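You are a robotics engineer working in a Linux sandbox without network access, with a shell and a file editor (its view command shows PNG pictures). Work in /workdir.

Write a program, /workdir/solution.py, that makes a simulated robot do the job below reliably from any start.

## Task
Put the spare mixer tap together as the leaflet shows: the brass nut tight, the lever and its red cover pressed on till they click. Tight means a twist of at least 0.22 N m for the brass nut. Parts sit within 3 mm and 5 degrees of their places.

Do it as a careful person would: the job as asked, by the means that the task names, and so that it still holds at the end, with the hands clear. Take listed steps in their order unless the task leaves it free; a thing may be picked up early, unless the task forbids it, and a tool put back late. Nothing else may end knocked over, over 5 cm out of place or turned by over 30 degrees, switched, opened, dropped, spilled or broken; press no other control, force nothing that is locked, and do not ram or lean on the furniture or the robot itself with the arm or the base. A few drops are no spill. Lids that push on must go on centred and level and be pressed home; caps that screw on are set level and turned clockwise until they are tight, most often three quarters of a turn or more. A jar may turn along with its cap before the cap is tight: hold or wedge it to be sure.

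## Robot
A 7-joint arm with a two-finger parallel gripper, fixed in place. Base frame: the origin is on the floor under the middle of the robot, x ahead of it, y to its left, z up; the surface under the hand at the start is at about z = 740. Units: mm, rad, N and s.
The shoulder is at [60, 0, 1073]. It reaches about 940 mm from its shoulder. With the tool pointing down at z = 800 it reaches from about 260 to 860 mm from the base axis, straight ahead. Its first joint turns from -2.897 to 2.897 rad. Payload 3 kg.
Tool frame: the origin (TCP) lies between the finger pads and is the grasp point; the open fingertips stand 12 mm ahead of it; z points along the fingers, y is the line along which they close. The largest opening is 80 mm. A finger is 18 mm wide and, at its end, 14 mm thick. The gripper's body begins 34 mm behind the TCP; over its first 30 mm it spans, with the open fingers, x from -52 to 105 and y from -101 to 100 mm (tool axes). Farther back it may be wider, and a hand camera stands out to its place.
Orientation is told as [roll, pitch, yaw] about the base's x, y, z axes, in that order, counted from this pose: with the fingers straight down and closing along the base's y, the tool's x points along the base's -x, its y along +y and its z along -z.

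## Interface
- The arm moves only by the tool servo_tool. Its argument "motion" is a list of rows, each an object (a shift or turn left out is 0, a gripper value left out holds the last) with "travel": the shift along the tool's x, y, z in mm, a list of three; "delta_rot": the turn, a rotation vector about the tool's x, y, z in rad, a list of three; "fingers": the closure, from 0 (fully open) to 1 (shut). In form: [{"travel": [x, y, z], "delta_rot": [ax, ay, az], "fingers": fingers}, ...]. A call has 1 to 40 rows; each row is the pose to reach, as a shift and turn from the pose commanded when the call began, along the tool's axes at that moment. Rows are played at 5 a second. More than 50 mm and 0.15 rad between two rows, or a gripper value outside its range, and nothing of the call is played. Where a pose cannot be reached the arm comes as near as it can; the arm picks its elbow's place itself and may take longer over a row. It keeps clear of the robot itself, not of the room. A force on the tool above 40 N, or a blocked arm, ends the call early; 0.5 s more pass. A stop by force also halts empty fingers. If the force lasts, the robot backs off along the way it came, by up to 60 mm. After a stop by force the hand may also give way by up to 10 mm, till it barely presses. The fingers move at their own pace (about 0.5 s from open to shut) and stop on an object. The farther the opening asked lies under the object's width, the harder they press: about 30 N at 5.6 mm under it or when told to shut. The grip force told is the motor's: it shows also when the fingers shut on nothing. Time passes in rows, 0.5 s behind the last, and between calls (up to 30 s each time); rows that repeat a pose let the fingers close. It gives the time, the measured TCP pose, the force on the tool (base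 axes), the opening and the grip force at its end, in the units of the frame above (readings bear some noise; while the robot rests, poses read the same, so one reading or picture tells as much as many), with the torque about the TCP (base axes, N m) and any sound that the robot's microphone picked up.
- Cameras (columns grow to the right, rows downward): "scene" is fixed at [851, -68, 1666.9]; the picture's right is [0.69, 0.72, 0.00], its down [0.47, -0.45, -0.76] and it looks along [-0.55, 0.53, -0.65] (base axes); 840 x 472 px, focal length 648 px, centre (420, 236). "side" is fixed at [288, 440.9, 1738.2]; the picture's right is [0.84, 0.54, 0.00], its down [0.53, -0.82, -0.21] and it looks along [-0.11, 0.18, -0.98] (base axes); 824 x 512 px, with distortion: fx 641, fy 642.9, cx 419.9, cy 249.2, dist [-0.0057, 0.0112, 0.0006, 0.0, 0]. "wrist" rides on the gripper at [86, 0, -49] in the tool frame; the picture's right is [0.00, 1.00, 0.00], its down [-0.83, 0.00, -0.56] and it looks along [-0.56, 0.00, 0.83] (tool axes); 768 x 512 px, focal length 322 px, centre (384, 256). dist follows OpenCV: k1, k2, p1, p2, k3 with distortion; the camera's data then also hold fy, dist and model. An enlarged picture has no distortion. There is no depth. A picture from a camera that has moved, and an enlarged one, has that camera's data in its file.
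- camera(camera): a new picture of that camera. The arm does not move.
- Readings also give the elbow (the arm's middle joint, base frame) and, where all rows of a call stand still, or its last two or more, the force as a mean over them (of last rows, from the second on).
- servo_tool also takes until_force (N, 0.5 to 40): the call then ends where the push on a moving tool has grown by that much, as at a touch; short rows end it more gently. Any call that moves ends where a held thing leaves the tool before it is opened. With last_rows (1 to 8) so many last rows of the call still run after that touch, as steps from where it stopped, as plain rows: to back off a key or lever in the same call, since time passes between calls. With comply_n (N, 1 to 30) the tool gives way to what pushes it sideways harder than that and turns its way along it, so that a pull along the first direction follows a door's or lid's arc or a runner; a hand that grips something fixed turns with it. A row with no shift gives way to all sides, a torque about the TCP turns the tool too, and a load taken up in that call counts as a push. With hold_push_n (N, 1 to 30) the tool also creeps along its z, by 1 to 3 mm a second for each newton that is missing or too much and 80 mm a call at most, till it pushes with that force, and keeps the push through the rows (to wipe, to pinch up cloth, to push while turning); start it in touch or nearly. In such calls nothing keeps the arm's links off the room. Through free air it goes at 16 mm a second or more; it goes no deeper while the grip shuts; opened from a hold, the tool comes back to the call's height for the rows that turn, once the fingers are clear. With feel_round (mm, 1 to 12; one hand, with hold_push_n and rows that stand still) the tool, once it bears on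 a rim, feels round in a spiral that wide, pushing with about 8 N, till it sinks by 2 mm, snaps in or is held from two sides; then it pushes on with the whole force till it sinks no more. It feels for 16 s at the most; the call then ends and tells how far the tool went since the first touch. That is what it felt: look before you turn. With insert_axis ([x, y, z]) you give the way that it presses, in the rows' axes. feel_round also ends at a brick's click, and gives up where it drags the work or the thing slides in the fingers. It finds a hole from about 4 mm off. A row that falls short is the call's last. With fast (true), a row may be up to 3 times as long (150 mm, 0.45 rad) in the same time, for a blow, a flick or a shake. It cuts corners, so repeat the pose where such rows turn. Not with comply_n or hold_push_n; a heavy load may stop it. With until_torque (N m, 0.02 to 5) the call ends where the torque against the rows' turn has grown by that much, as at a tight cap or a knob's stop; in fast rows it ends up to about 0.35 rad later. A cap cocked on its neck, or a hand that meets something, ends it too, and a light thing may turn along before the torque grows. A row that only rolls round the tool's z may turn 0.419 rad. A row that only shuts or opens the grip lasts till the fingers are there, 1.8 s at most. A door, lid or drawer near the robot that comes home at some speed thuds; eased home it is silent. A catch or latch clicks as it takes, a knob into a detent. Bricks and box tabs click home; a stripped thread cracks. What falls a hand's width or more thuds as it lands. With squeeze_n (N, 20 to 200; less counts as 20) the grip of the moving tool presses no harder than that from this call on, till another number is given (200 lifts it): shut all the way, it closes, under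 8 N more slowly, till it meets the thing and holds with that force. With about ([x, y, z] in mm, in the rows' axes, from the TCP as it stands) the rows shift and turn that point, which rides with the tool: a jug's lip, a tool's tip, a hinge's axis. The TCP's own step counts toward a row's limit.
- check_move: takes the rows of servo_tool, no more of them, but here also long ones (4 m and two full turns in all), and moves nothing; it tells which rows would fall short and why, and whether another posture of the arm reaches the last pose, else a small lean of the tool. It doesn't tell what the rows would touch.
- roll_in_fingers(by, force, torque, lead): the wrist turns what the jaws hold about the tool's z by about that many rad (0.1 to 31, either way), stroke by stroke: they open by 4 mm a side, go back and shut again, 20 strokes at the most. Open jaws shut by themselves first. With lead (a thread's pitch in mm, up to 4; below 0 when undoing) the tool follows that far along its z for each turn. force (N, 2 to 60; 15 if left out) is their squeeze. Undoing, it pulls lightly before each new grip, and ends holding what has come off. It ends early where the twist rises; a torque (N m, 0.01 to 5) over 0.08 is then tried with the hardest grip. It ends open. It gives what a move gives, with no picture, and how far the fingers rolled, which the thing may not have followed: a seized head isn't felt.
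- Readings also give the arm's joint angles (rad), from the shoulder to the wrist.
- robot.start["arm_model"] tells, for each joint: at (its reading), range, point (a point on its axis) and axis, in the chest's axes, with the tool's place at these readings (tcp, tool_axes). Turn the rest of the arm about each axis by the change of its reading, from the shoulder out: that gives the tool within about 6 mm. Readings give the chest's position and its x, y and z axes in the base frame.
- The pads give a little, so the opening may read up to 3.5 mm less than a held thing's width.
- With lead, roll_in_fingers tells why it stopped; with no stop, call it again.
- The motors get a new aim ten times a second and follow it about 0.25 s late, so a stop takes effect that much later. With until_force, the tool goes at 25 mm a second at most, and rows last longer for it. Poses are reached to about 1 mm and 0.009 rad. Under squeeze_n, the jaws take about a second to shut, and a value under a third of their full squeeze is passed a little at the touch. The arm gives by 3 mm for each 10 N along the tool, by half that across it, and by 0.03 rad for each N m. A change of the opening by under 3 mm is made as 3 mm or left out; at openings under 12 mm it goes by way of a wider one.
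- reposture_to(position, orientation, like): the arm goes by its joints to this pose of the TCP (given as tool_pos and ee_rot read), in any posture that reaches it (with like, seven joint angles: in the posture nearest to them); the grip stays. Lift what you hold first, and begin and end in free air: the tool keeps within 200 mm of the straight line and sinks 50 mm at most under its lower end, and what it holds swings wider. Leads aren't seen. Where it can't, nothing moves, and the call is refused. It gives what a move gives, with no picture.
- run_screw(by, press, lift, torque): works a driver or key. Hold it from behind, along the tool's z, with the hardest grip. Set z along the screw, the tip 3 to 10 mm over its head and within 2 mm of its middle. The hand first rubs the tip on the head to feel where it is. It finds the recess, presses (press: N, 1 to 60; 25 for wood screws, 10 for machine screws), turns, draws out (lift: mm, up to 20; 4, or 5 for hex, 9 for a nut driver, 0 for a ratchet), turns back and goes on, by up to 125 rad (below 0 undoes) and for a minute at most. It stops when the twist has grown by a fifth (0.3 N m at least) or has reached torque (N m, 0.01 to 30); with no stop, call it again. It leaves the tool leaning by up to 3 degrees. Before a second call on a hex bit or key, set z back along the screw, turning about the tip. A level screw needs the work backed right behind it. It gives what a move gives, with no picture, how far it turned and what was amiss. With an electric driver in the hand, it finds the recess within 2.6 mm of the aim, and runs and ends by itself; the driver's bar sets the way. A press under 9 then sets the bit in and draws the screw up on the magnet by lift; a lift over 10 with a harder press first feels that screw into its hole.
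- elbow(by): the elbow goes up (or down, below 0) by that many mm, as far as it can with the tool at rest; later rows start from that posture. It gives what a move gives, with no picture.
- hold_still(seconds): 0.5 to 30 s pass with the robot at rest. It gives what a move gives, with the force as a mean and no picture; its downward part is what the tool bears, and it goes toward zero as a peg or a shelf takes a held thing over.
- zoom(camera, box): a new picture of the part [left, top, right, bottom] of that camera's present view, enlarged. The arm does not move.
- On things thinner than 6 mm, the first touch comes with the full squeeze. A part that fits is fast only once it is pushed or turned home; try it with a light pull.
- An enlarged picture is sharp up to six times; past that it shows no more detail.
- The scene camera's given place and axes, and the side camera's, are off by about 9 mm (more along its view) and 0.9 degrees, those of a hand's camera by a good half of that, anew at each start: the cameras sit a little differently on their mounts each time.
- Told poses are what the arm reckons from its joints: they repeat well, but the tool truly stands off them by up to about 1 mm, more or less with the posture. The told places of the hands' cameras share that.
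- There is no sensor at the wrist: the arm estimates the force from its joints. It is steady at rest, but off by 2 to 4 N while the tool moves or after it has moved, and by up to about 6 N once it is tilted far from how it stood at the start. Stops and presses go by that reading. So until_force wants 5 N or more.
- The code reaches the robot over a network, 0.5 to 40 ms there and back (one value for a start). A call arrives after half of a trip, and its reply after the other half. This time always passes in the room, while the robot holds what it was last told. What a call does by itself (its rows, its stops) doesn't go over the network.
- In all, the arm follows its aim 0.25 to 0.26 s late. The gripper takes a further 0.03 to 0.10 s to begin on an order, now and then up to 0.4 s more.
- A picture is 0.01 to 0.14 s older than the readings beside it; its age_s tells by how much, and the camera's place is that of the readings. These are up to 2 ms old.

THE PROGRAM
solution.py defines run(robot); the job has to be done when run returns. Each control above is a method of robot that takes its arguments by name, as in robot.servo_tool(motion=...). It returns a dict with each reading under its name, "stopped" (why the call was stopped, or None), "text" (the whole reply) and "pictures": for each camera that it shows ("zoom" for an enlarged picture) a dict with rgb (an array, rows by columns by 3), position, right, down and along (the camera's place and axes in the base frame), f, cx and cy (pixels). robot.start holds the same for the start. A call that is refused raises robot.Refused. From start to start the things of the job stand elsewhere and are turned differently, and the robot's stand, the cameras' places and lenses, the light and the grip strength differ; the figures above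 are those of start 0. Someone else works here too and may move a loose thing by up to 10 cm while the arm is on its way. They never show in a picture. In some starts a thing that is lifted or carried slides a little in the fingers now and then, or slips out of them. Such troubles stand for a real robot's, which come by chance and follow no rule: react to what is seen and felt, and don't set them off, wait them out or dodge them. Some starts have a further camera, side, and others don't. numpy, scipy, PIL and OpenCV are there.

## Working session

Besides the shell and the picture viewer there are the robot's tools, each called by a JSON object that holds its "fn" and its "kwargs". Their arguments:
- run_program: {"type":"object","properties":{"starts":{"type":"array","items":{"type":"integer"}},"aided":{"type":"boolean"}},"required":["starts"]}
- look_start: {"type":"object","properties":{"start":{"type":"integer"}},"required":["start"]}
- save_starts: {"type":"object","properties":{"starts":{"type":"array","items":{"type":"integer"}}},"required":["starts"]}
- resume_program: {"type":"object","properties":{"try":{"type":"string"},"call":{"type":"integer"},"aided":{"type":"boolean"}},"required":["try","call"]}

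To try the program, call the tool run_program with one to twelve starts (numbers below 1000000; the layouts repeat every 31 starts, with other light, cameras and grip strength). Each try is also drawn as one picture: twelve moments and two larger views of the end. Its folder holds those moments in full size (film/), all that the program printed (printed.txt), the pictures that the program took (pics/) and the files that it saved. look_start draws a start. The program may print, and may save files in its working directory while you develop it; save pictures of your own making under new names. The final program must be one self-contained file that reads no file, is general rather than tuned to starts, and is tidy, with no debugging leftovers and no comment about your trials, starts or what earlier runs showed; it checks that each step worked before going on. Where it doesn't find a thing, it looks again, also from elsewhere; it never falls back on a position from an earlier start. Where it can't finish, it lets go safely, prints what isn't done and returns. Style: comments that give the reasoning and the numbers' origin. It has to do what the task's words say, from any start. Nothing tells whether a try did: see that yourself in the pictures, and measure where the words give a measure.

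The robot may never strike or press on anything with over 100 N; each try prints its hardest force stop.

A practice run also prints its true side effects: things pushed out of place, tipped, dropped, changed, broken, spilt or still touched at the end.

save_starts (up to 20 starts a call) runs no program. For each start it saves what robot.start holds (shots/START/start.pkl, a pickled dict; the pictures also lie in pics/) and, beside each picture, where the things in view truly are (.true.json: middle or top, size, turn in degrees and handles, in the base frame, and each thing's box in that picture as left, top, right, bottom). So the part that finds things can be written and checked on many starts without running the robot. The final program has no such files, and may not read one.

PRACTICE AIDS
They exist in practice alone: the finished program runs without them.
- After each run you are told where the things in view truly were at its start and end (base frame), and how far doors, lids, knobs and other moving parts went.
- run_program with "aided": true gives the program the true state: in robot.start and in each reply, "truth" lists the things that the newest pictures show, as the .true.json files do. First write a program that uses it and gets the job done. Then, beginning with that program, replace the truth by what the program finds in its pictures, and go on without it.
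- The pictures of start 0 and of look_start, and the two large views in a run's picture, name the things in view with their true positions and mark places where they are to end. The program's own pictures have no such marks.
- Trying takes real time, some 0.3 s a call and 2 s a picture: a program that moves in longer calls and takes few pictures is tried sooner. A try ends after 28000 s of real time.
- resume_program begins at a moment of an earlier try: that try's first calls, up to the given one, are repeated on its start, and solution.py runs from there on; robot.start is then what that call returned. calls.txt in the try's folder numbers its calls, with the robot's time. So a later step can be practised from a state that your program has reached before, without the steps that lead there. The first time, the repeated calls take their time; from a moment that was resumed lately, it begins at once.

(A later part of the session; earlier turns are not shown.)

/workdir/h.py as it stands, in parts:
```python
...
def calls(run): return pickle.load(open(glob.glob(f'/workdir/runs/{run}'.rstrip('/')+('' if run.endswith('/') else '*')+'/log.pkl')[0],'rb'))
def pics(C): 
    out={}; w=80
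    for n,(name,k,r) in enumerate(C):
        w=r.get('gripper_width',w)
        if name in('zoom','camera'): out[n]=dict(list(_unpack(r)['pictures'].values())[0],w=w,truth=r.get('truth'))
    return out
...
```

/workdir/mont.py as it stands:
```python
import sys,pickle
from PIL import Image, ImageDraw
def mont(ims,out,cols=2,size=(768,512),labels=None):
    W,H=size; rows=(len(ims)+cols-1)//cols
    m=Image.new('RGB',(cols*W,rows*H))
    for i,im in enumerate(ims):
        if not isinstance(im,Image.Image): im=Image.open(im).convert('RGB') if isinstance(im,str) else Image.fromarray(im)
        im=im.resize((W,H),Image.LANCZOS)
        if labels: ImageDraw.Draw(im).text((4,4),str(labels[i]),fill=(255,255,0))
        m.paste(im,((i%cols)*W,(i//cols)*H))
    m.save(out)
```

```bash
cd /workdir; ls runs | tail -8; cat lg.sh; cat t41.py; cat h.py | head -60; cat ed.py
```

```text
017_start5
018_start7
019_start5
020_start5
021_start37
021_start46
022_start34
022_start45
# usage: lg.sh RUN  -> compact log
for d in runs/$1*; do echo "#### $d"; grep -E '=====|AGAIN|HELD|SEAT|TROUBLE|TAP|TWIST|roll_in|Stopped|put together|Error|REFUSED|leant|blocked|left the tool|heard|feel_round|reposture|limit at' $d/printed.txt | python -c "
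import sys,re
for l in sys.stdin:
    l=l.rstrip()
    if l.startswith(('AGAIN','SEAT','HELD')):
        t=l.split(']')[-1].split(); e=float(t[0]); v=[abs(float(x)) for x in re.findall(r'\[([^\]]*)\]',l)[1 if l[0]=='A' else 0].split()]
        if e>(.44 if 'spout' in l else .66) and max(v)<(3 if l[0]=='A' else 1.3) and not re.search(r' 2 \[',l): continue
    if l.startswith('=====') and 'mount' in l: print('=',l.split()[1],end=' '); continue
    if l.startswith('  ['): l=l.split(']')[0]+'] '+re.split(r' w[0-9.]+/[0-9.]+ ',l)[-1].replace('the twist at the wrist rose to the torque asked for','TW').replace('stopped in row','s')
    if l.startswith('TAP'): l='TAP q='+l.split(']')[1].split()[1][:4]
    if l.startswith('TWIST'): print('tw%.2f(z%.2f)'%(float(l.split()[1]),float(l.split()[2])),end=' '); continue
    print(l[:170])
"; done
__name__='x'; exec(open('t33.py').read())
rng=np.random.default_rng(int(sys.argv[1]))
for s in map(int,sys.argv[2:]):
  for name in ('lever','red cover','cartridge','brass nut','dome cover','plinth ring'):
    for roll in (np.pi,np.pi/2):
        if name=='cartridge' and roll>2: continue
        B=loadbench(s); step=LEAFLET.index(name)
        for k in range(step):
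            p=B.parts[k]; p.fitted=True; p.pose=B.tap.shifted(Z*SEATS[k])
        p=B.parts[step]; rel=B.relief([p])
        for _ in range(100):
            spot=p.pose.t*[1,1,0]+rng.normal(size=3)*[60,60,0]+Z*TABLE
            R=turn(Z*rng.uniform(0,6.28))@turn(Y*(-0.06 if roll>2 else -0.13)*(name=='lever'))@turn(X*roll)
            pose=Pose(R,spot-Z*(p.shape.points@R[2]).min())
            if rel.room(pose(p.shape.points)).min()>5: break
        p.pose=pose; out=f'{s} {name} roll {roll:.1f} r{np.linalg.norm(spot[:2]):.0f} room{rel.room(pose(p.shape.points)).min():.0f}:'; t0=time.time()
        for k in range(6):
            try: q,g,pose=plan_step(B,step)
            except Stuck as e: out+=' FAIL'; break
            if pose is None: out+=' ok'; break
            out+=f' [{q.name if q is not p else ""} w{g.width:.0f} lean{angle_between((q.pose@g.tool).axis,-Z):.2f}>{angle_between((pose@g.tool).axis,-Z):.2f} tilt{pose.tilt:.2f} h{pose(q.shape.points)[:,2].min()-TABLE:.0f}]'
            if q.tipped(pose)<q.topples: q.pose=q.settled(pose)
            elif abs(q.tipped(pose)-q.tipped(q.pose))<.05: q.pose=pose
            else:
                a=unit(pose.axis*[1,1,0]); R=turn_onto(pose.axis,a)@pose.R
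                if name=='lever': R=turn_onto(R[:,0],unit(R[:,0]*[1,1,0]))@R
                q.pose=Pose(R,(*pose.t[:2],TABLE-(q.shape.points@R[2]).min()))
        print(out,'%.0fs'%(time.time()-t0),flush=True)
import pickle,time,glob,json,sys,os
from mont import mont
for _f in sorted(glob.glob('/workdir/src/[a-k]_*.py')): exec(compile(open(_f).read(),_f,'exec'))
np.set_printoptions(suppress=True,precision=2,linewidth=200)
def load(run): return pickle.load(open(glob.glob(f'/workdir/runs/{run}'.rstrip('/')+('' if run.endswith('/') else '*')+'/log.pkl')[0],'rb'))
def dots(im,uv,col=(0,255,0),r=12):
    for p in uv:
        if np.all(abs(p)<5000): cv2.circle(im,(int(round(p[0]*16)),int(round(p[1]*16))),r,col,-1,cv2.LINE_AA,4)
def overlay(view,items,im=None,gain=1):
    im=np.clip(view.rgb.astype(float)*gain,0,255).astype(np.uint8) if im is None else im
    for k,(shape,pose) in enumerate(items):
        c=gather(view,shape,pose,1.5,[it for j,it in enumerate(items) if j!=k])
        if len(c.points):
            m=c.matched(.45); uv=view.project(c.points); dots(im,uv[m>.4],(0,255,0)); dots(im,uv[m<=.4],(255,0,0))
    return im
def mount_from_dev(he):
    he=np.array(he,float); return MOUNT@Pose(turn(he[3:]).T,he[:3])
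TN={'screw cover':'red cover','swivel spout':'spout','spare tap lever':'lever','tap cartridge':'cartridge'}
exec(open('/workdir/exp/spy.py').read())
def calls(run): return pickle.load(open(glob.glob(f'/workdir/runs/{run}'.rstrip('/')+('' if run.endswith('/') else '*')+'/log.pkl')[0],'rb'))
def pics(C): 
    out={}; w=80
    for n,(name,k,r) in enumerate(C):
        w=r.get('gripper_width',w)
        if name in('zoom','camera'): out[n]=dict(list(_unpack(r)['pictures'].values())[0],w=w,truth=r.get('truth'))
    return out
def dataset():
    D=pickle.load(open('/workdir/data.pkl','rb')); cal=pickle.load(open('/workdir/cal.pkl','rb'))
    for s,d in D.items():
        R,t,p,y,b=cal[s]; d['mount']=Pose(R,t); d['tap']=standing(p,y); d['bench']=b
        d['views']=[View(pic,b,d['mount']) for pic in d['survey']]; d['pviews']=[View(pic,b,d['mount']) for pic in d['post']]
    del D[5]
    return D
def sub(f,a,b):
    f='/workdir/src/'+[n for n in __import__('os').listdir('/workdir/src') if n.startswith(f)][0]
    s=open(f).read(); assert s.count(a)==1,(f,a,s.count(a))
    open(f,'w').write(s.replace(a,b))
def between(f,a,b,new):
    f='/workdir/src/'+[n for n in __import__('os').listdir('/workdir/src') if n.startswith(f)][0]
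    s=open(f).read(); assert s.count(a)==1,(f,a,s.count(a)); i=s.index(a); j=s.index(b,i) if b else len(s)
    open(f,'w').write(s[:i]+new+s[j:])
```

```bash
cd /workdir; for d in runs/022*; do echo $d; grep -n "40 N\|above 40\|force on the tool" $d/printed.txt | cut -c1-260 | head; grep -n "^TAP" $d/printed.txt; done
```

```text
runs/022_start34
190:  [102] t237.6 3  [501.1 -125.9 884.0] [0.012 1.44 -0.269] F[-0.5 -3.0 -0.5] T[0.16 -0.09 -0.15] w56.4/34.0 stopped in row 3: the force on the tool passed its limit at 50 N (the readings are from after the stop); the commanded pose is now the measured one
1506:  [772] t2087.3 2 until_force=6.0 [375.5 -187.4 754.8] [0.004 -0.396 1.579] F[1.0 -0.8 -2.3] T[0.04 0.13 -0.12] w34.0/0.1 stopped in row 2: the force on the tool passed its limit at 40 N (the readings are from after the stop); the commanded pose is now th
32:TAP [ 618.57 -130.31  740.21] -1.5674601899014777 0.7693490211965683 [ 2.94 -5.33  6.6 ]
runs/022_start45
149:  [78] t193.1 3  [440.1 -20.5 881.0] [0.019 1.454 -0.035] F[1.0 -1.9 2.3] T[0.1 -0.28 -0.43] w49.1/44.4 stopped in row 3: the force on the tool passed its limit at 40 N (the readings are from after the stop); the commanded pose is now the measured one
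1728:  [910] t2488.6 2 until_force=6.0 [516.5 -24.7 755.3] [0.001 -0.392 -0.51] F[-1.3 -1.0 -0.6] T[0.22 -0.1 0.27] w65.9/0.0 stopped in row 2: the force on the tool passed its limit at 40 N (the readings are from after the stop); the commanded pose is now the
32:TAP [618.36 -29.01 740.71] -1.5623208711172918 0.7790500070300126 [-4.88 -1.89 -7.37]
```

```bash
cd /workdir; sed -n 1494,1510p runs/022_start34/printed.txt | cut -c1-220; echo; sed -n 1716,1732p runs/022_start45/printed.txt | cut -c1-220; echo; grep -n "FOUND cart\|FOUND dome\|WAYS\|doesn't get" runs/022_start34/printed.txt | cut -c1-150 | head -60
```

```text
  [766] t2066.8 elbow by=400 [415.1 -19.1 1078.5] [-0.003 0.002 -0.061] F[0.0 -0.8 -3.9] T[0.03 0.11 -0.25] w79.9/0.0 out of reach approached as far as the arm can: row 1
  [767] pic
WAYS red cover [(0.93, 3.14, [375.0, -187.0, 748.0]), (0.76, 0.0, [375.0, -187.0, 750.0]), (0.76, 0.0, [375.0, -187.0, 750.0]), (0.54, 1.89, [377.0, -187.0, 748.0]), (0.49, 1.76, [377.0, -187.0, 749.0])]
===== red cover tilt 3.14 -> 1.99 [ 393.52 -194.07  758.63] [-0.88  0.   -0.87] 17.8 767
  [768] t2082.2 29  [374.3 -208.3 810.8] [0.0 -0.389 1.579] F[-0.3 -0.5 -1.9] T[0.08 0.16 -0.26] w34.0/0.1 
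      miss [-0.32  0.17  0.16] [-2.82  3.04  4.63]
  [769] pic
AGAIN red cover [ 375.56 -188.61  753.49] [ 0.47 -1.41 -0.52] [ 0.  0. -0.] 0.93 0.9216786623001099
  [770] t2083.5 3  [375.5 -204.3 796.1] [-0.004 -0.4 1.573] F[1.4 -1.3 -2.0] T[0.28 0.13 -0.07] w34.0/0.1 
      miss [ 0.42  0.05 -0.06] [ 3.4  -1.43 -2.39]
  [771] t2086.4 12 until_force=6.0 [375.1 -189.0 757.7] [-0.004 -0.4 1.573] F[-0.1 -1.0 -1.0] T[0.05 -0.09 -0.09] w34.0/0.0 
      miss [-0.02 -0.87  0.28] [ 3.4  -1.43 -2.39]
  [772] t2087.3 2 until_force=6.0 [375.5 -187.4 754.8] [0.004 -0.396 1.579] F[1.0 -0.8 -2.3] T[0.04 0.13 -0.12] w34.0/0.1 stopped in row 2: the force on the tool passed its limit at 40 N (the readings are from after the 
      miss [ 0.38 -0.43  0.15] [-0.64  5.94  6.7 ]
  [773] t2088.2 2  [375.1 -187.4 756.4] [0.004 -0.396 1.579] F[0.6 -0.7 -3.0] T[0.16 0.07 -0.27] w34.0/0.0 
      miss [-0.4  0.   0.1] [0. 0. 0.]
  [774] t2089.6 3 squeeze_n=60 [375.1 -187.4 756.4] [0.004 -0.396 1.579] F[0.5 -0.6 -2.9] T[0.15 0.06 -0.28] w17.0/34.2 

      miss [ 0.21 -0.41 -0.13] [0. 0. 0.]
UPRIGHT cartridge [393.76 181.35 740.  ] 2.0000888986069337e-06
===== brass nut tilt 3.12 -> 1.86 [434.13 -99.93 768.17] [ 0.51 -0.89  1.47] 49.7 904
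  [905] t2482.2 25  [494.8 -12.1 809.4] [0.002 -0.414 -0.51] F[-1.0 -1.7 0.1] T[0.2 -0.17 0.24] w65.9/0.1 
      miss [-0.06  0.54 -0.7 ] [-1.38  0.73 -1.46]
  [906] t2483.2 elbow by=400 [494.7 -12.3 809.5] [0.0 -0.414 -0.508] F[-0.6 -1.7 -0.4] T[0.31 0.04 0.16] w65.9/0.0 out of reach approached as far as the arm can: row 1
  [907] pic
AGAIN brass nut [515.14 -23.22 757.  ] [ 0.35 -0.6   0.56] [0.01 0.01 0.  ] 0.89 0.9724058508872986
  [908] t2484.7 3  [501.4 -16.3 798.0] [0.005 -0.393 -0.509] F[-1.6 -0.6 0.0] T[0.04 -0.17 0.2] w65.9/0.0 
      miss [0.3  0.27 0.73] [0.73 3.25 0.11]
  [909] t2487.6 12 until_force=6.0 [515.0 -24.8 758.6] [0.005 -0.393 -0.509] F[-0.9 -0.7 -1.0] T[0.11 -0.14 0.19] w65.9/0.1 
      miss [-0.37 -0.55  0.07] [0.73 3.25 0.11]
  [910] t2488.6 2 until_force=6.0 [516.5 -24.7 755.3] [0.001 -0.392 -0.51] F[-1.3 -1.0 -0.6] T[0.22 -0.1 0.27] w65.9/0.0 stopped in row 2: the force on the tool passed its limit at 40 N (the readings are from after the s
      miss [ 0.11  0.1  -0.46] [-2.01  5.92 -2.42]
  [911] t2489.6 2  [516.3 -24.6 756.9] [0.003 -0.392 -0.51] F[-1.5 -0.5 -1.2] T[0.24 -0.19 0.12] w65.9/0.1 
      miss [-0.2  0.1  0.1] [ 1.61 -0.9   0.76]
  [912] t2490.9 3 squeeze_n=60 [516.3 -24.6 756.7] [0.003 -0.392 -0.51] F[-1.8 -0.4 -1.1] T[0.25 -0.2 0.16] w49.4/44.6 

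36:FOUND dome cover False (np.float64(1.08), array([508.89, -82.37, 739.16]), 0.0)
37:FOUND cartridge False (np.float64(1.03), array([ 413.98, -131.6 ,  740.22]), 0.0)
220:FOUND dome cover False None
221:FOUND cartridge False None
227:FOUND dome cover True (np.float64(0.98), array([ 531.46, -133.36,  776.55]), 3.14)
228:FOUND cartridge True None
236:WAYS brass nut [(0.86, 3.13, [507.0, -14.0, 748.0]), (0.49, 0.04, [507.0, -14.0, 750.0]), (0.49, 0.04, [507.0, -14.0, 750.0])]
243:WAYS dome cover [(0.78, 3.14, [531.0, -133.0, 759.0]), (0.78, 3.14, [531.0, -133.0, 759.0]), (0.55, 0.01, [532.0, -133.0, 764.0])]
251:WAYS lever [(0.78, 3.09, [392.0, -341.0, 756.0]), (0.78, 3.09, [393.0, -341.0, 755.0])]
258:WAYS red cover [(0.93, 3.13, [673.0, -229.0, 746.0]), (0.75, 0.01, [673.0, -229.0, 749.0]), (0.75, 0.01, [673.0, -229.0, 749.0]), (0.59, 1.94, [67
280:FOUND dome cover False None
281:FOUND cartridge False None
287:FOUND dome cover True (np.float64(0.85), array([ 253.32, -400.13,  767.96]), 1.44)
288:FOUND cartridge True None
297:WAYS brass nut [(0.86, 3.13, [507.0, -14.0, 748.0]), (0.5, 0.04, [507.0, -14.0, 750.0]), (0.5, 0.04, [507.0, -14.0, 750.0])]
305:WAYS dome cover []
312:WAYS lever [(0.78, 3.09, [393.0, -342.0, 755.0]), (0.78, 3.09, [393.0, -342.0, 756.0])]
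319:WAYS red cover [(0.94, 3.13, [673.0, -228.0, 747.0]), (0.74, 0.01, [673.0, -229.0, 749.0]), (0.74, 0.01, [673.0, -229.0, 749.0]), (0.61, 1.99, [67
367:FOUND dome cover False None
368:FOUND cartridge False None
374:FOUND dome cover True (np.float64(0.98), array([ 258.06, -385.86,  770.16]), 1.3)
375:FOUND cartridge True None
384:WAYS brass nut [(0.85, 3.13, [507.0, -14.0, 748.0]), (0.48, 0.04, [507.0, -14.0, 750.0]), (0.48, 0.04, [507.0, -14.0, 750.0])]
392:WAYS dome cover []
399:WAYS lever [(0.75, 2.76, [421.0, -347.0, 756.0]), (0.43, 3.02, [421.0, -347.0, 755.0])]
406:WAYS red cover [(0.94, 3.13, [673.0, -228.0, 747.0]), (0.74, 0.01, [673.0, -229.0, 749.0]), (0.74, 0.01, [673.0, -229.0, 749.0]), (0.62, 1.99, [67
429:FOUND dome cover False None
430:FOUND cartridge False None
436:FOUND dome cover True (np.float64(0.76), array([ 257.96, -398.51,  768.7 ]), 1.57)
437:FOUND cartridge True None
446:WAYS brass nut [(0.86, 3.13, [507.0, -14.0, 748.0]), (0.5, 0.03, [507.0, -14.0, 749.0]), (0.5, 0.03, [507.0, -14.0, 749.0])]
454:WAYS dome cover []
461:WAYS lever [(0.73, 2.76, [421.0, -347.0, 756.0]), (0.42, 3.02, [421.0, -347.0, 755.0])]
468:WAYS red cover [(0.94, 3.13, [673.0, -228.0, 747.0]), (0.74, 0.01, [673.0, -228.0, 749.0]), (0.74, 0.01, [673.0, -228.0, 749.0]), (0.62, 1.99, [67
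515:FOUND dome cover False None
516:FOUND cartridge False None
522:FOUND dome cover True (np.float64(0.97), array([ 531.6 , -133.43,  776.02]), 3.14)
523:FOUND cartridge True None
532:WAYS brass nut [(0.86, 3.13, [507.0, -14.0, 748.0]), (0.5, 0.03, [507.0, -14.0, 749.0]), (0.5, 0.03, [507.0, -14.0, 749.0])]
539:WAYS dome cover [(0.77, 3.14, [531.0, -133.0, 759.0]), (0.77, 3.14, [531.0, -133.0, 759.0]), (0.55, 0.01, [532.0, -133.0, 764.0])]
547:WAYS lever [(0.59, 1.55, [393.0, -371.0, 756.0]), (0.58, 1.55, [393.0, -371.0, 756.0])]
554:WAYS red cover [(0.93, 3.13, [673.0, -228.0, 747.0]), (0.75, 0.01, [673.0, -229.0, 749.0]), (0.75, 0.01, [673.0, -229.0, 749.0]), (0.62, 1.99, [67
577:FOUND dome cover False None
578:FOUND cartridge False None
584:FOUND dome cover True (np.float64(0.89), array([ 252.54, -403.06,  763.9 ]), 1.41)
585:FOUND cartridge True None
593:WAYS brass nut [(0.86, 3.13, [507.0, -14.0, 748.0]), (0.5, 0.04, [507.0, -14.0, 750.0]), (0.5, 0.04, [507.0, -14.0, 750.0])]
601:WAYS dome cover []
608:WAYS lever [(0.59, 1.55, [393.0, -371.0, 756.0]), (0.52, 1.55, [392.0, -372.0, 762.0])]
615:WAYS red cover [(0.93, 3.13, [673.0, -229.0, 747.0]), (0.74, 0.01, [673.0, -229.0, 749.0]), (0.74, 0.01, [673.0, -229.0, 749.0]), (0.61, 1.98, [67
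660:FOUND dome cover False None
661:FOUND cartridge False None
667:FOUND dome cover True (np.float64(0.97), array([ 531.52, -133.31,  776.62]), 3.14)
668:FOUND cartridge True None
676:WAYS brass nut [(0.85, 3.13, [507.0, -14.0, 748.0]), (0.49, 0.04, [507.0, -14.0, 750.0]), (0.49, 0.04, [507.0, -14.0, 750.0])]
683:WAYS dome cover [(0.77, 3.14, [531.0, -133.0, 759.0]), (0.77, 3.14, [531.0, -133.0, 759.0]), (0.56, 0.01, [532.0, -134.0, 764.0])]
690:WAYS lever [(0.67, 0.01, [431.0, -386.0, 758.0]), (0.67, 0.01, [431.0, -386.0, 758.0])]
697:WAYS red cover [(0.93, 3.13, [673.0, -228.0, 747.0]), (0.75, 0.01, [673.0, -228.0, 749.0]), (0.75, 0.01, [673.0, -228.0, 749.0]), (0.63, 2.0, [674
719:FOUND dome cover False None
720:FOUND cartridge False None
```

```bash
cd /workdir; sed -n 190,290p runs/022_start34/printed.txt | grep -v "miss\|elbow" | cut -c1-130 | head -80; cat t42.py | head -30
```

```text
  [102] t237.6 3  [501.1 -125.9 884.0] [0.012 1.44 -0.269] F[-0.5 -3.0 -0.5] T[0.16 -0.09 -0.15] w56.4/34.0 stopped in row 3: the 
DROP dome cover 1.832708825998102 [ 476.19 -119.14  890.65]
  [103] t239.4 3  [500.8 -125.8 884.3] [0.012 1.444 -0.269] F[0.6 -4.3 -3.4] T[0.25 0.08 -0.37] w79.9/0.1 heard: thud
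  [104] t241.1 6  [501.8 -126.4 984.4] [0.059 1.45 -0.223] F[0.8 -2.8 -4.6] T[0.21 0.38 -0.25] w79.9/0.1 
  [105] t244.7 15  [501.9 -126.0 1007.5] [-0.002 -0.003 -0.281] F[1.2 0.4 -1.4] T[-0.02 0.4 -0.17] w79.9/0.1 
SCRAMBLED 105
  [106] t247.8 13  [515.9 -399.5 1080.1] [0.002 0.005 -0.715] F[1.6 1.2 -1.8] T[-0.19 0.31 0.03] w79.9/0.1 
  [107] pic
  [108] t250.0 8  [424.7 -237.4 1078.8] [-0.005 -0.005 -0.583] F[-0.2 0.9 -0.5] T[-0.2 0.04 -0.15] w79.9/0.1 
  [109] pic
  [110] t252.9 12  [688.0 -145.2 1080.0] [-0.004 0.002 -0.223] F[0.3 1.6 -1.9] T[-0.21 0.18 -0.04] w79.9/0.1 
  [111] pic
  [112] t255.1 8  [485.0 -98.5 1079.6] [-0.002 0.002 -0.225] F[2.3 0.0 -0.2] T[0.0 0.38 -0.12] w79.9/0.0 
  [113] pic
  [114] t257.1 7  [493.1 53.4 1080.5] [0.002 0.002 0.113] F[0.7 -1.3 -0.5] T[0.06 0.09 -0.2] w79.9/0.0 
  [115] pic
  [116] t259.2 8  [644.7 157.4 1080.7] [-0.003 -0.005 0.265] F[0.0 0.1 -1.6] T[-0.09 0.01 0.05] w79.9/0.0 
  [117] pic
FOUND slip ring False (np.float64(1.13), array([566.17,  60.4 , 761.16]), 0.0)
FOUND slip ring False (np.float64(1.06), array([653.91,  42.11, 761.29]), 0.0)
FOUND base seal False (np.float64(1.16), array([478.89,  79.97, 754.43]), 0.0)
FOUND dome cover False None
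FOUND cartridge False None
FOUND spout False (np.float64(0.98), array([496.75, 168.06, 750.91]), 0.01)
FOUND lever False None
FOUND plinth ring False (np.float64(1.2), array([ 659.87, -355.64,  739.58]), 0.0)
FOUND brass nut False (np.float64(0.91), array([506.92, -13.3 , 740.33]), 0.0)
FOUND red cover False (np.float64(1.09), array([ 674.18, -228.59,  740.91]), 0.0)
FOUND dome cover True (np.float64(0.98), array([ 531.46, -133.36,  776.55]), 3.14)
FOUND cartridge True None
FOUND lever True (np.float64(1.25), array([ 428.67, -357.57,  770.51]), 3.07)
  [118] t285.2 16  [378.4 -173.0 1080.9] [-0.007 -0.002 -0.499] F[3.1 -0.1 -1.5] T[0.01 0.33 -0.14] w79.9/0.0 
  [119] pic
  [120] t288.1 12  [387.8 155.1 1081.0] [0.0 0.0 0.435] F[0.0 -0.4 -1.0] T[0.02 0.08 -0.06] w79.9/0.0 
  [121] pic
WAYS brass nut [(0.86, 3.13, [507.0, -14.0, 748.0]), (0.49, 0.04, [507.0, -14.0, 750.0]), (0.49, 0.04, [507.0, -14.0, 750.0])]
  [122] t298.3 15  [376.6 -255.2 1079.2] [0.005 0.004 -0.676] F[1.8 0.4 -1.0] T[-0.02 0.37 -0.11] w79.9/0.0 
  [123] pic
  [124] t301.3 12  [462.6 53.3 1078.4] [-0.005 0.004 0.129] F[1.6 -1.3 -1.0] T[0.06 0.11 -0.07] w79.9/0.0 
  [125] pic
WAYS dome cover [(0.78, 3.14, [531.0, -133.0, 759.0]), (0.78, 3.14, [531.0, -133.0, 759.0]), (0.55, 0.01, [532.0, -133.0, 764.0])]
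  [126] t311.5 18  [194.1 -369.7 1080.1] [0.005 -0.002 -1.222] F[1.5 -0.7 -0.5] T[0.15 0.29 0.03] w79.9/0.0 
  [128] pic
  [129] t315.3 11  [425.4 -144.3 1078.9] [-0.007 0.002 -0.379] F[1.3 0.0 -1.7] T[-0.03 0.18 -0.12] w79.9/0.0 
  [130] pic
WAYS lever [(0.78, 3.09, [392.0, -341.0, 756.0]), (0.78, 3.09, [393.0, -341.0, 755.0])]
  [131] t319.1 10  [523.6 -333.6 1080.0] [0.002 0.0 -0.621] F[0.7 1.4 -1.0] T[-0.19 0.33 -0.02] w79.9/0.1 
  [132] pic
  [133] t321.9 11  [629.5 -49.7 1080.1] [-0.002 -0.003 -0.087] F[1.5 0.5 -0.6] T[-0.19 0.32 -0.15] w79.9/0.1 
  [134] pic
WAYS red cover [(0.93, 3.13, [673.0, -229.0, 746.0]), (0.75, 0.01, [673.0, -229.0, 749.0]), (0.75, 0.01, [673.0, -229.0, 749.0]), 
  [135] t328.1 10  [491.1 178.3 1079.8] [0.0 0.005 0.387] F[-0.1 -0.2 -2.4] T[0.06 -0.02 -0.13] w79.9/0.0 
  [136] pic
  [137] t330.9 11  [746.0 15.4 1081.4] [0.0 0.0 0.028] F[1.0 0.7 -1.6] T[-0.02 0.3 -0.16] w79.9/0.1 
  [138] pic
  [139] t333.8 12  [415.1 -19.0 1079.1] [-0.003 -0.004 -0.063] F[0.6 0.5 0.3] T[0.04 0.19 -0.13] w79.9/0.0 
  [140] pic
  [141] t336.0 8  [383.1 -147.7 1080.0] [0.002 0.002 -0.428] F[0.1 0.3 -1.6] T[-0.07 0.17 -0.25] w79.9/0.1 
  [142] pic
  [143] t338.8 11  [667.8 -316.0 1081.1] [-0.002 -0.005 -0.48] F[0.0 1.2 -1.2] T[-0.2 0.22 -0.2] w79.9/0.2 
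  [144] pic
  [145] t341.7 12  [354.3 -361.4 1081.0] [0.004 -0.004 -0.883] F[2.5 0.4 -2.2] T[-0.08 0.38 -0.24] w79.9/0.0 
  [146] pic
FOUND slip ring False (np.float64(1.11), array([566.19,  60.47, 761.23]), 0.0)
FOUND slip ring False (np.float64(1.14), array([654.14,  41.77, 761.16]), 0.0)
FOUND base seal False (np.float64(1.16), array([478.07,  78.76, 759.5 ]), 0.0)
FOUND dome cover False None
FOUND cartridge False None
FOUND spout False (np.float64(1.03), array([496.6 , 167.28, 752.27]), 0.01)
FOUND lever False None
FOUND plinth ring False (np.float64(1.17), array([ 659.68, -355.77,  739.74]), 0.0)
FOUND brass nut False (np.float64(0.87), array([507.58, -13.98, 740.56]), 0.0)
FOUND red cover False (np.float64(1.09), array([ 673.68, -228.98,  741.96]), 0.0)
FOUND dome cover True (np.float64(0.85), array([ 253.32, -400.13,  767.96]), 1.44)
FOUND cartridge True None
FOUND lever True (np.float64(1.21), array([ 428.86, -357.53,  769.72]), 3.08)
  [147] t373.8 8  [379.2 -173.5 1080.3] [-0.005 0.005 -0.499] F[1.9 0.3 -1.3] T[-0.19 0.26 -0.08] w79.9/0.1 
__name__='x'; exec(open('t33.py').read())
B=loadbench(3); p=B.parts[9]
for k in range(9): B.parts[k].fitted=True; B.parts[k].pose=B.tap.shifted(Z*SEATS[k])
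rel=B.relief([p]); spot=free_spots(rel,p.pose.t,B.tap)[0]
R=turn(Z*bearing(spot))@turn(Y*np.pi/2); p.pose=Pose(R,spot-Z*(p.shape.points@R[2]).min())
seen=set()
for g in usable(p,any_grasps(p),rel,3):
    t=p.pose@g.tool; pitch=angle_between(g.tool.axis,-Z)
    if pitch>1.6 or abs(t.R[2,1])>.05: continue
    out=[]
    for short in (0,.3,.45,.6):
        R2=turn(unit(np.cross(p.top(p.pose),Z))*(np.pi/2-short))@R
        out.append((round(angle_between(R2@g.tool.axis,-Z),2),round(set_upon(p,g,R2,np.zeros(3))(p.shape.points)[:,2].min(),1)))
    print(round(angle_between(t.axis,-Z),2),'cam',round(t.R[2,0],2),g.tool.t.round(1),g.opening,np.array(out).tolist())
```

```bash
cd /workdir; export OMP_NUM_THREADS=1; cat t33.py; cat > t43.py <<'E'
from h import *
C=calls('022_start34'); P=pics(C)
ns=[107,109,111,113,115,117,136,138,140,142,144,146]
ims=[cv2.resize(P[n]['rgb'],(512,341)) for n in ns]
im=np.vstack([np.hstack(ims[k:k+3]) for k in range(0,12,3)])
cv2.imwrite('pics/t43.png',im[...,::-1])
E
python t43.py
```

```text
exec(open('h.py').read())
def loadbench(s):
    o=pickle.load(open(f'/tmp/bench{s}.pkl','rb')); F=[(globals()[n],Pose(R,t)) for n,R,t in o['fixed']]
    B=Bench(F[0][1]); B.fixed=[F[0]]+[(sh,Pose(p.R,(*p.t[:2],TABLE))) for sh,p in F[1:]]; B.leaflets=o['leaflets']; B.clutter=o['clutter']
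    for p,q in zip(B.parts,o['parts']): p.pose=Pose(*q); B.rest(p)
    return B
def show(B,p,g,pose=None):
    t=(pose or p.pose)@g.tool; return 'at%s sw%.1f lean%.2f op%.0f'%(B.tap.inv()(t.t).round(),swing_of(t),angle_between(t.axis,-Z),g.opening-g.width)
if __name__=='__main__':
  for s in map(int,sys.argv[1:]):
    B=loadbench(s); print('==',s)
    for p in B.parts:
        t0=time.time(); rel=B.relief([p]); g=next(mounting_grasps(p,rel,B.tap),None)
        if g: 
            if g.opening-g.width<10 or not p.round: print('  ',p.name,'direct',show(B,p,g),'%.1fs'%(time.time()-t0))
            continue
        for k in range(3):
            m=plan_move(p,rel,rel,B.tap)
            if not m: print('  ',p.name,'NO PLAN',B.tap.inv()(p.pose.t).round(),np.linalg.norm(p.pose.t[:2]).round(),'%.1fs'%(time.time()-t0)); break
            print('  ',p.name,'move',show(B,p,m[0]),'part',m[0].tool.t.round(),m[0].tool.R[:,1],'->',show(B,p,*m),'tilt %.2f'%m[1].tilt,'%.1fs'%(time.time()-t0))
            p.pose=m[1] if m[1].tilt>.8 else p.settled(m[1])
            if next(mounting_grasps(p,rel,B.tap),None): break
```

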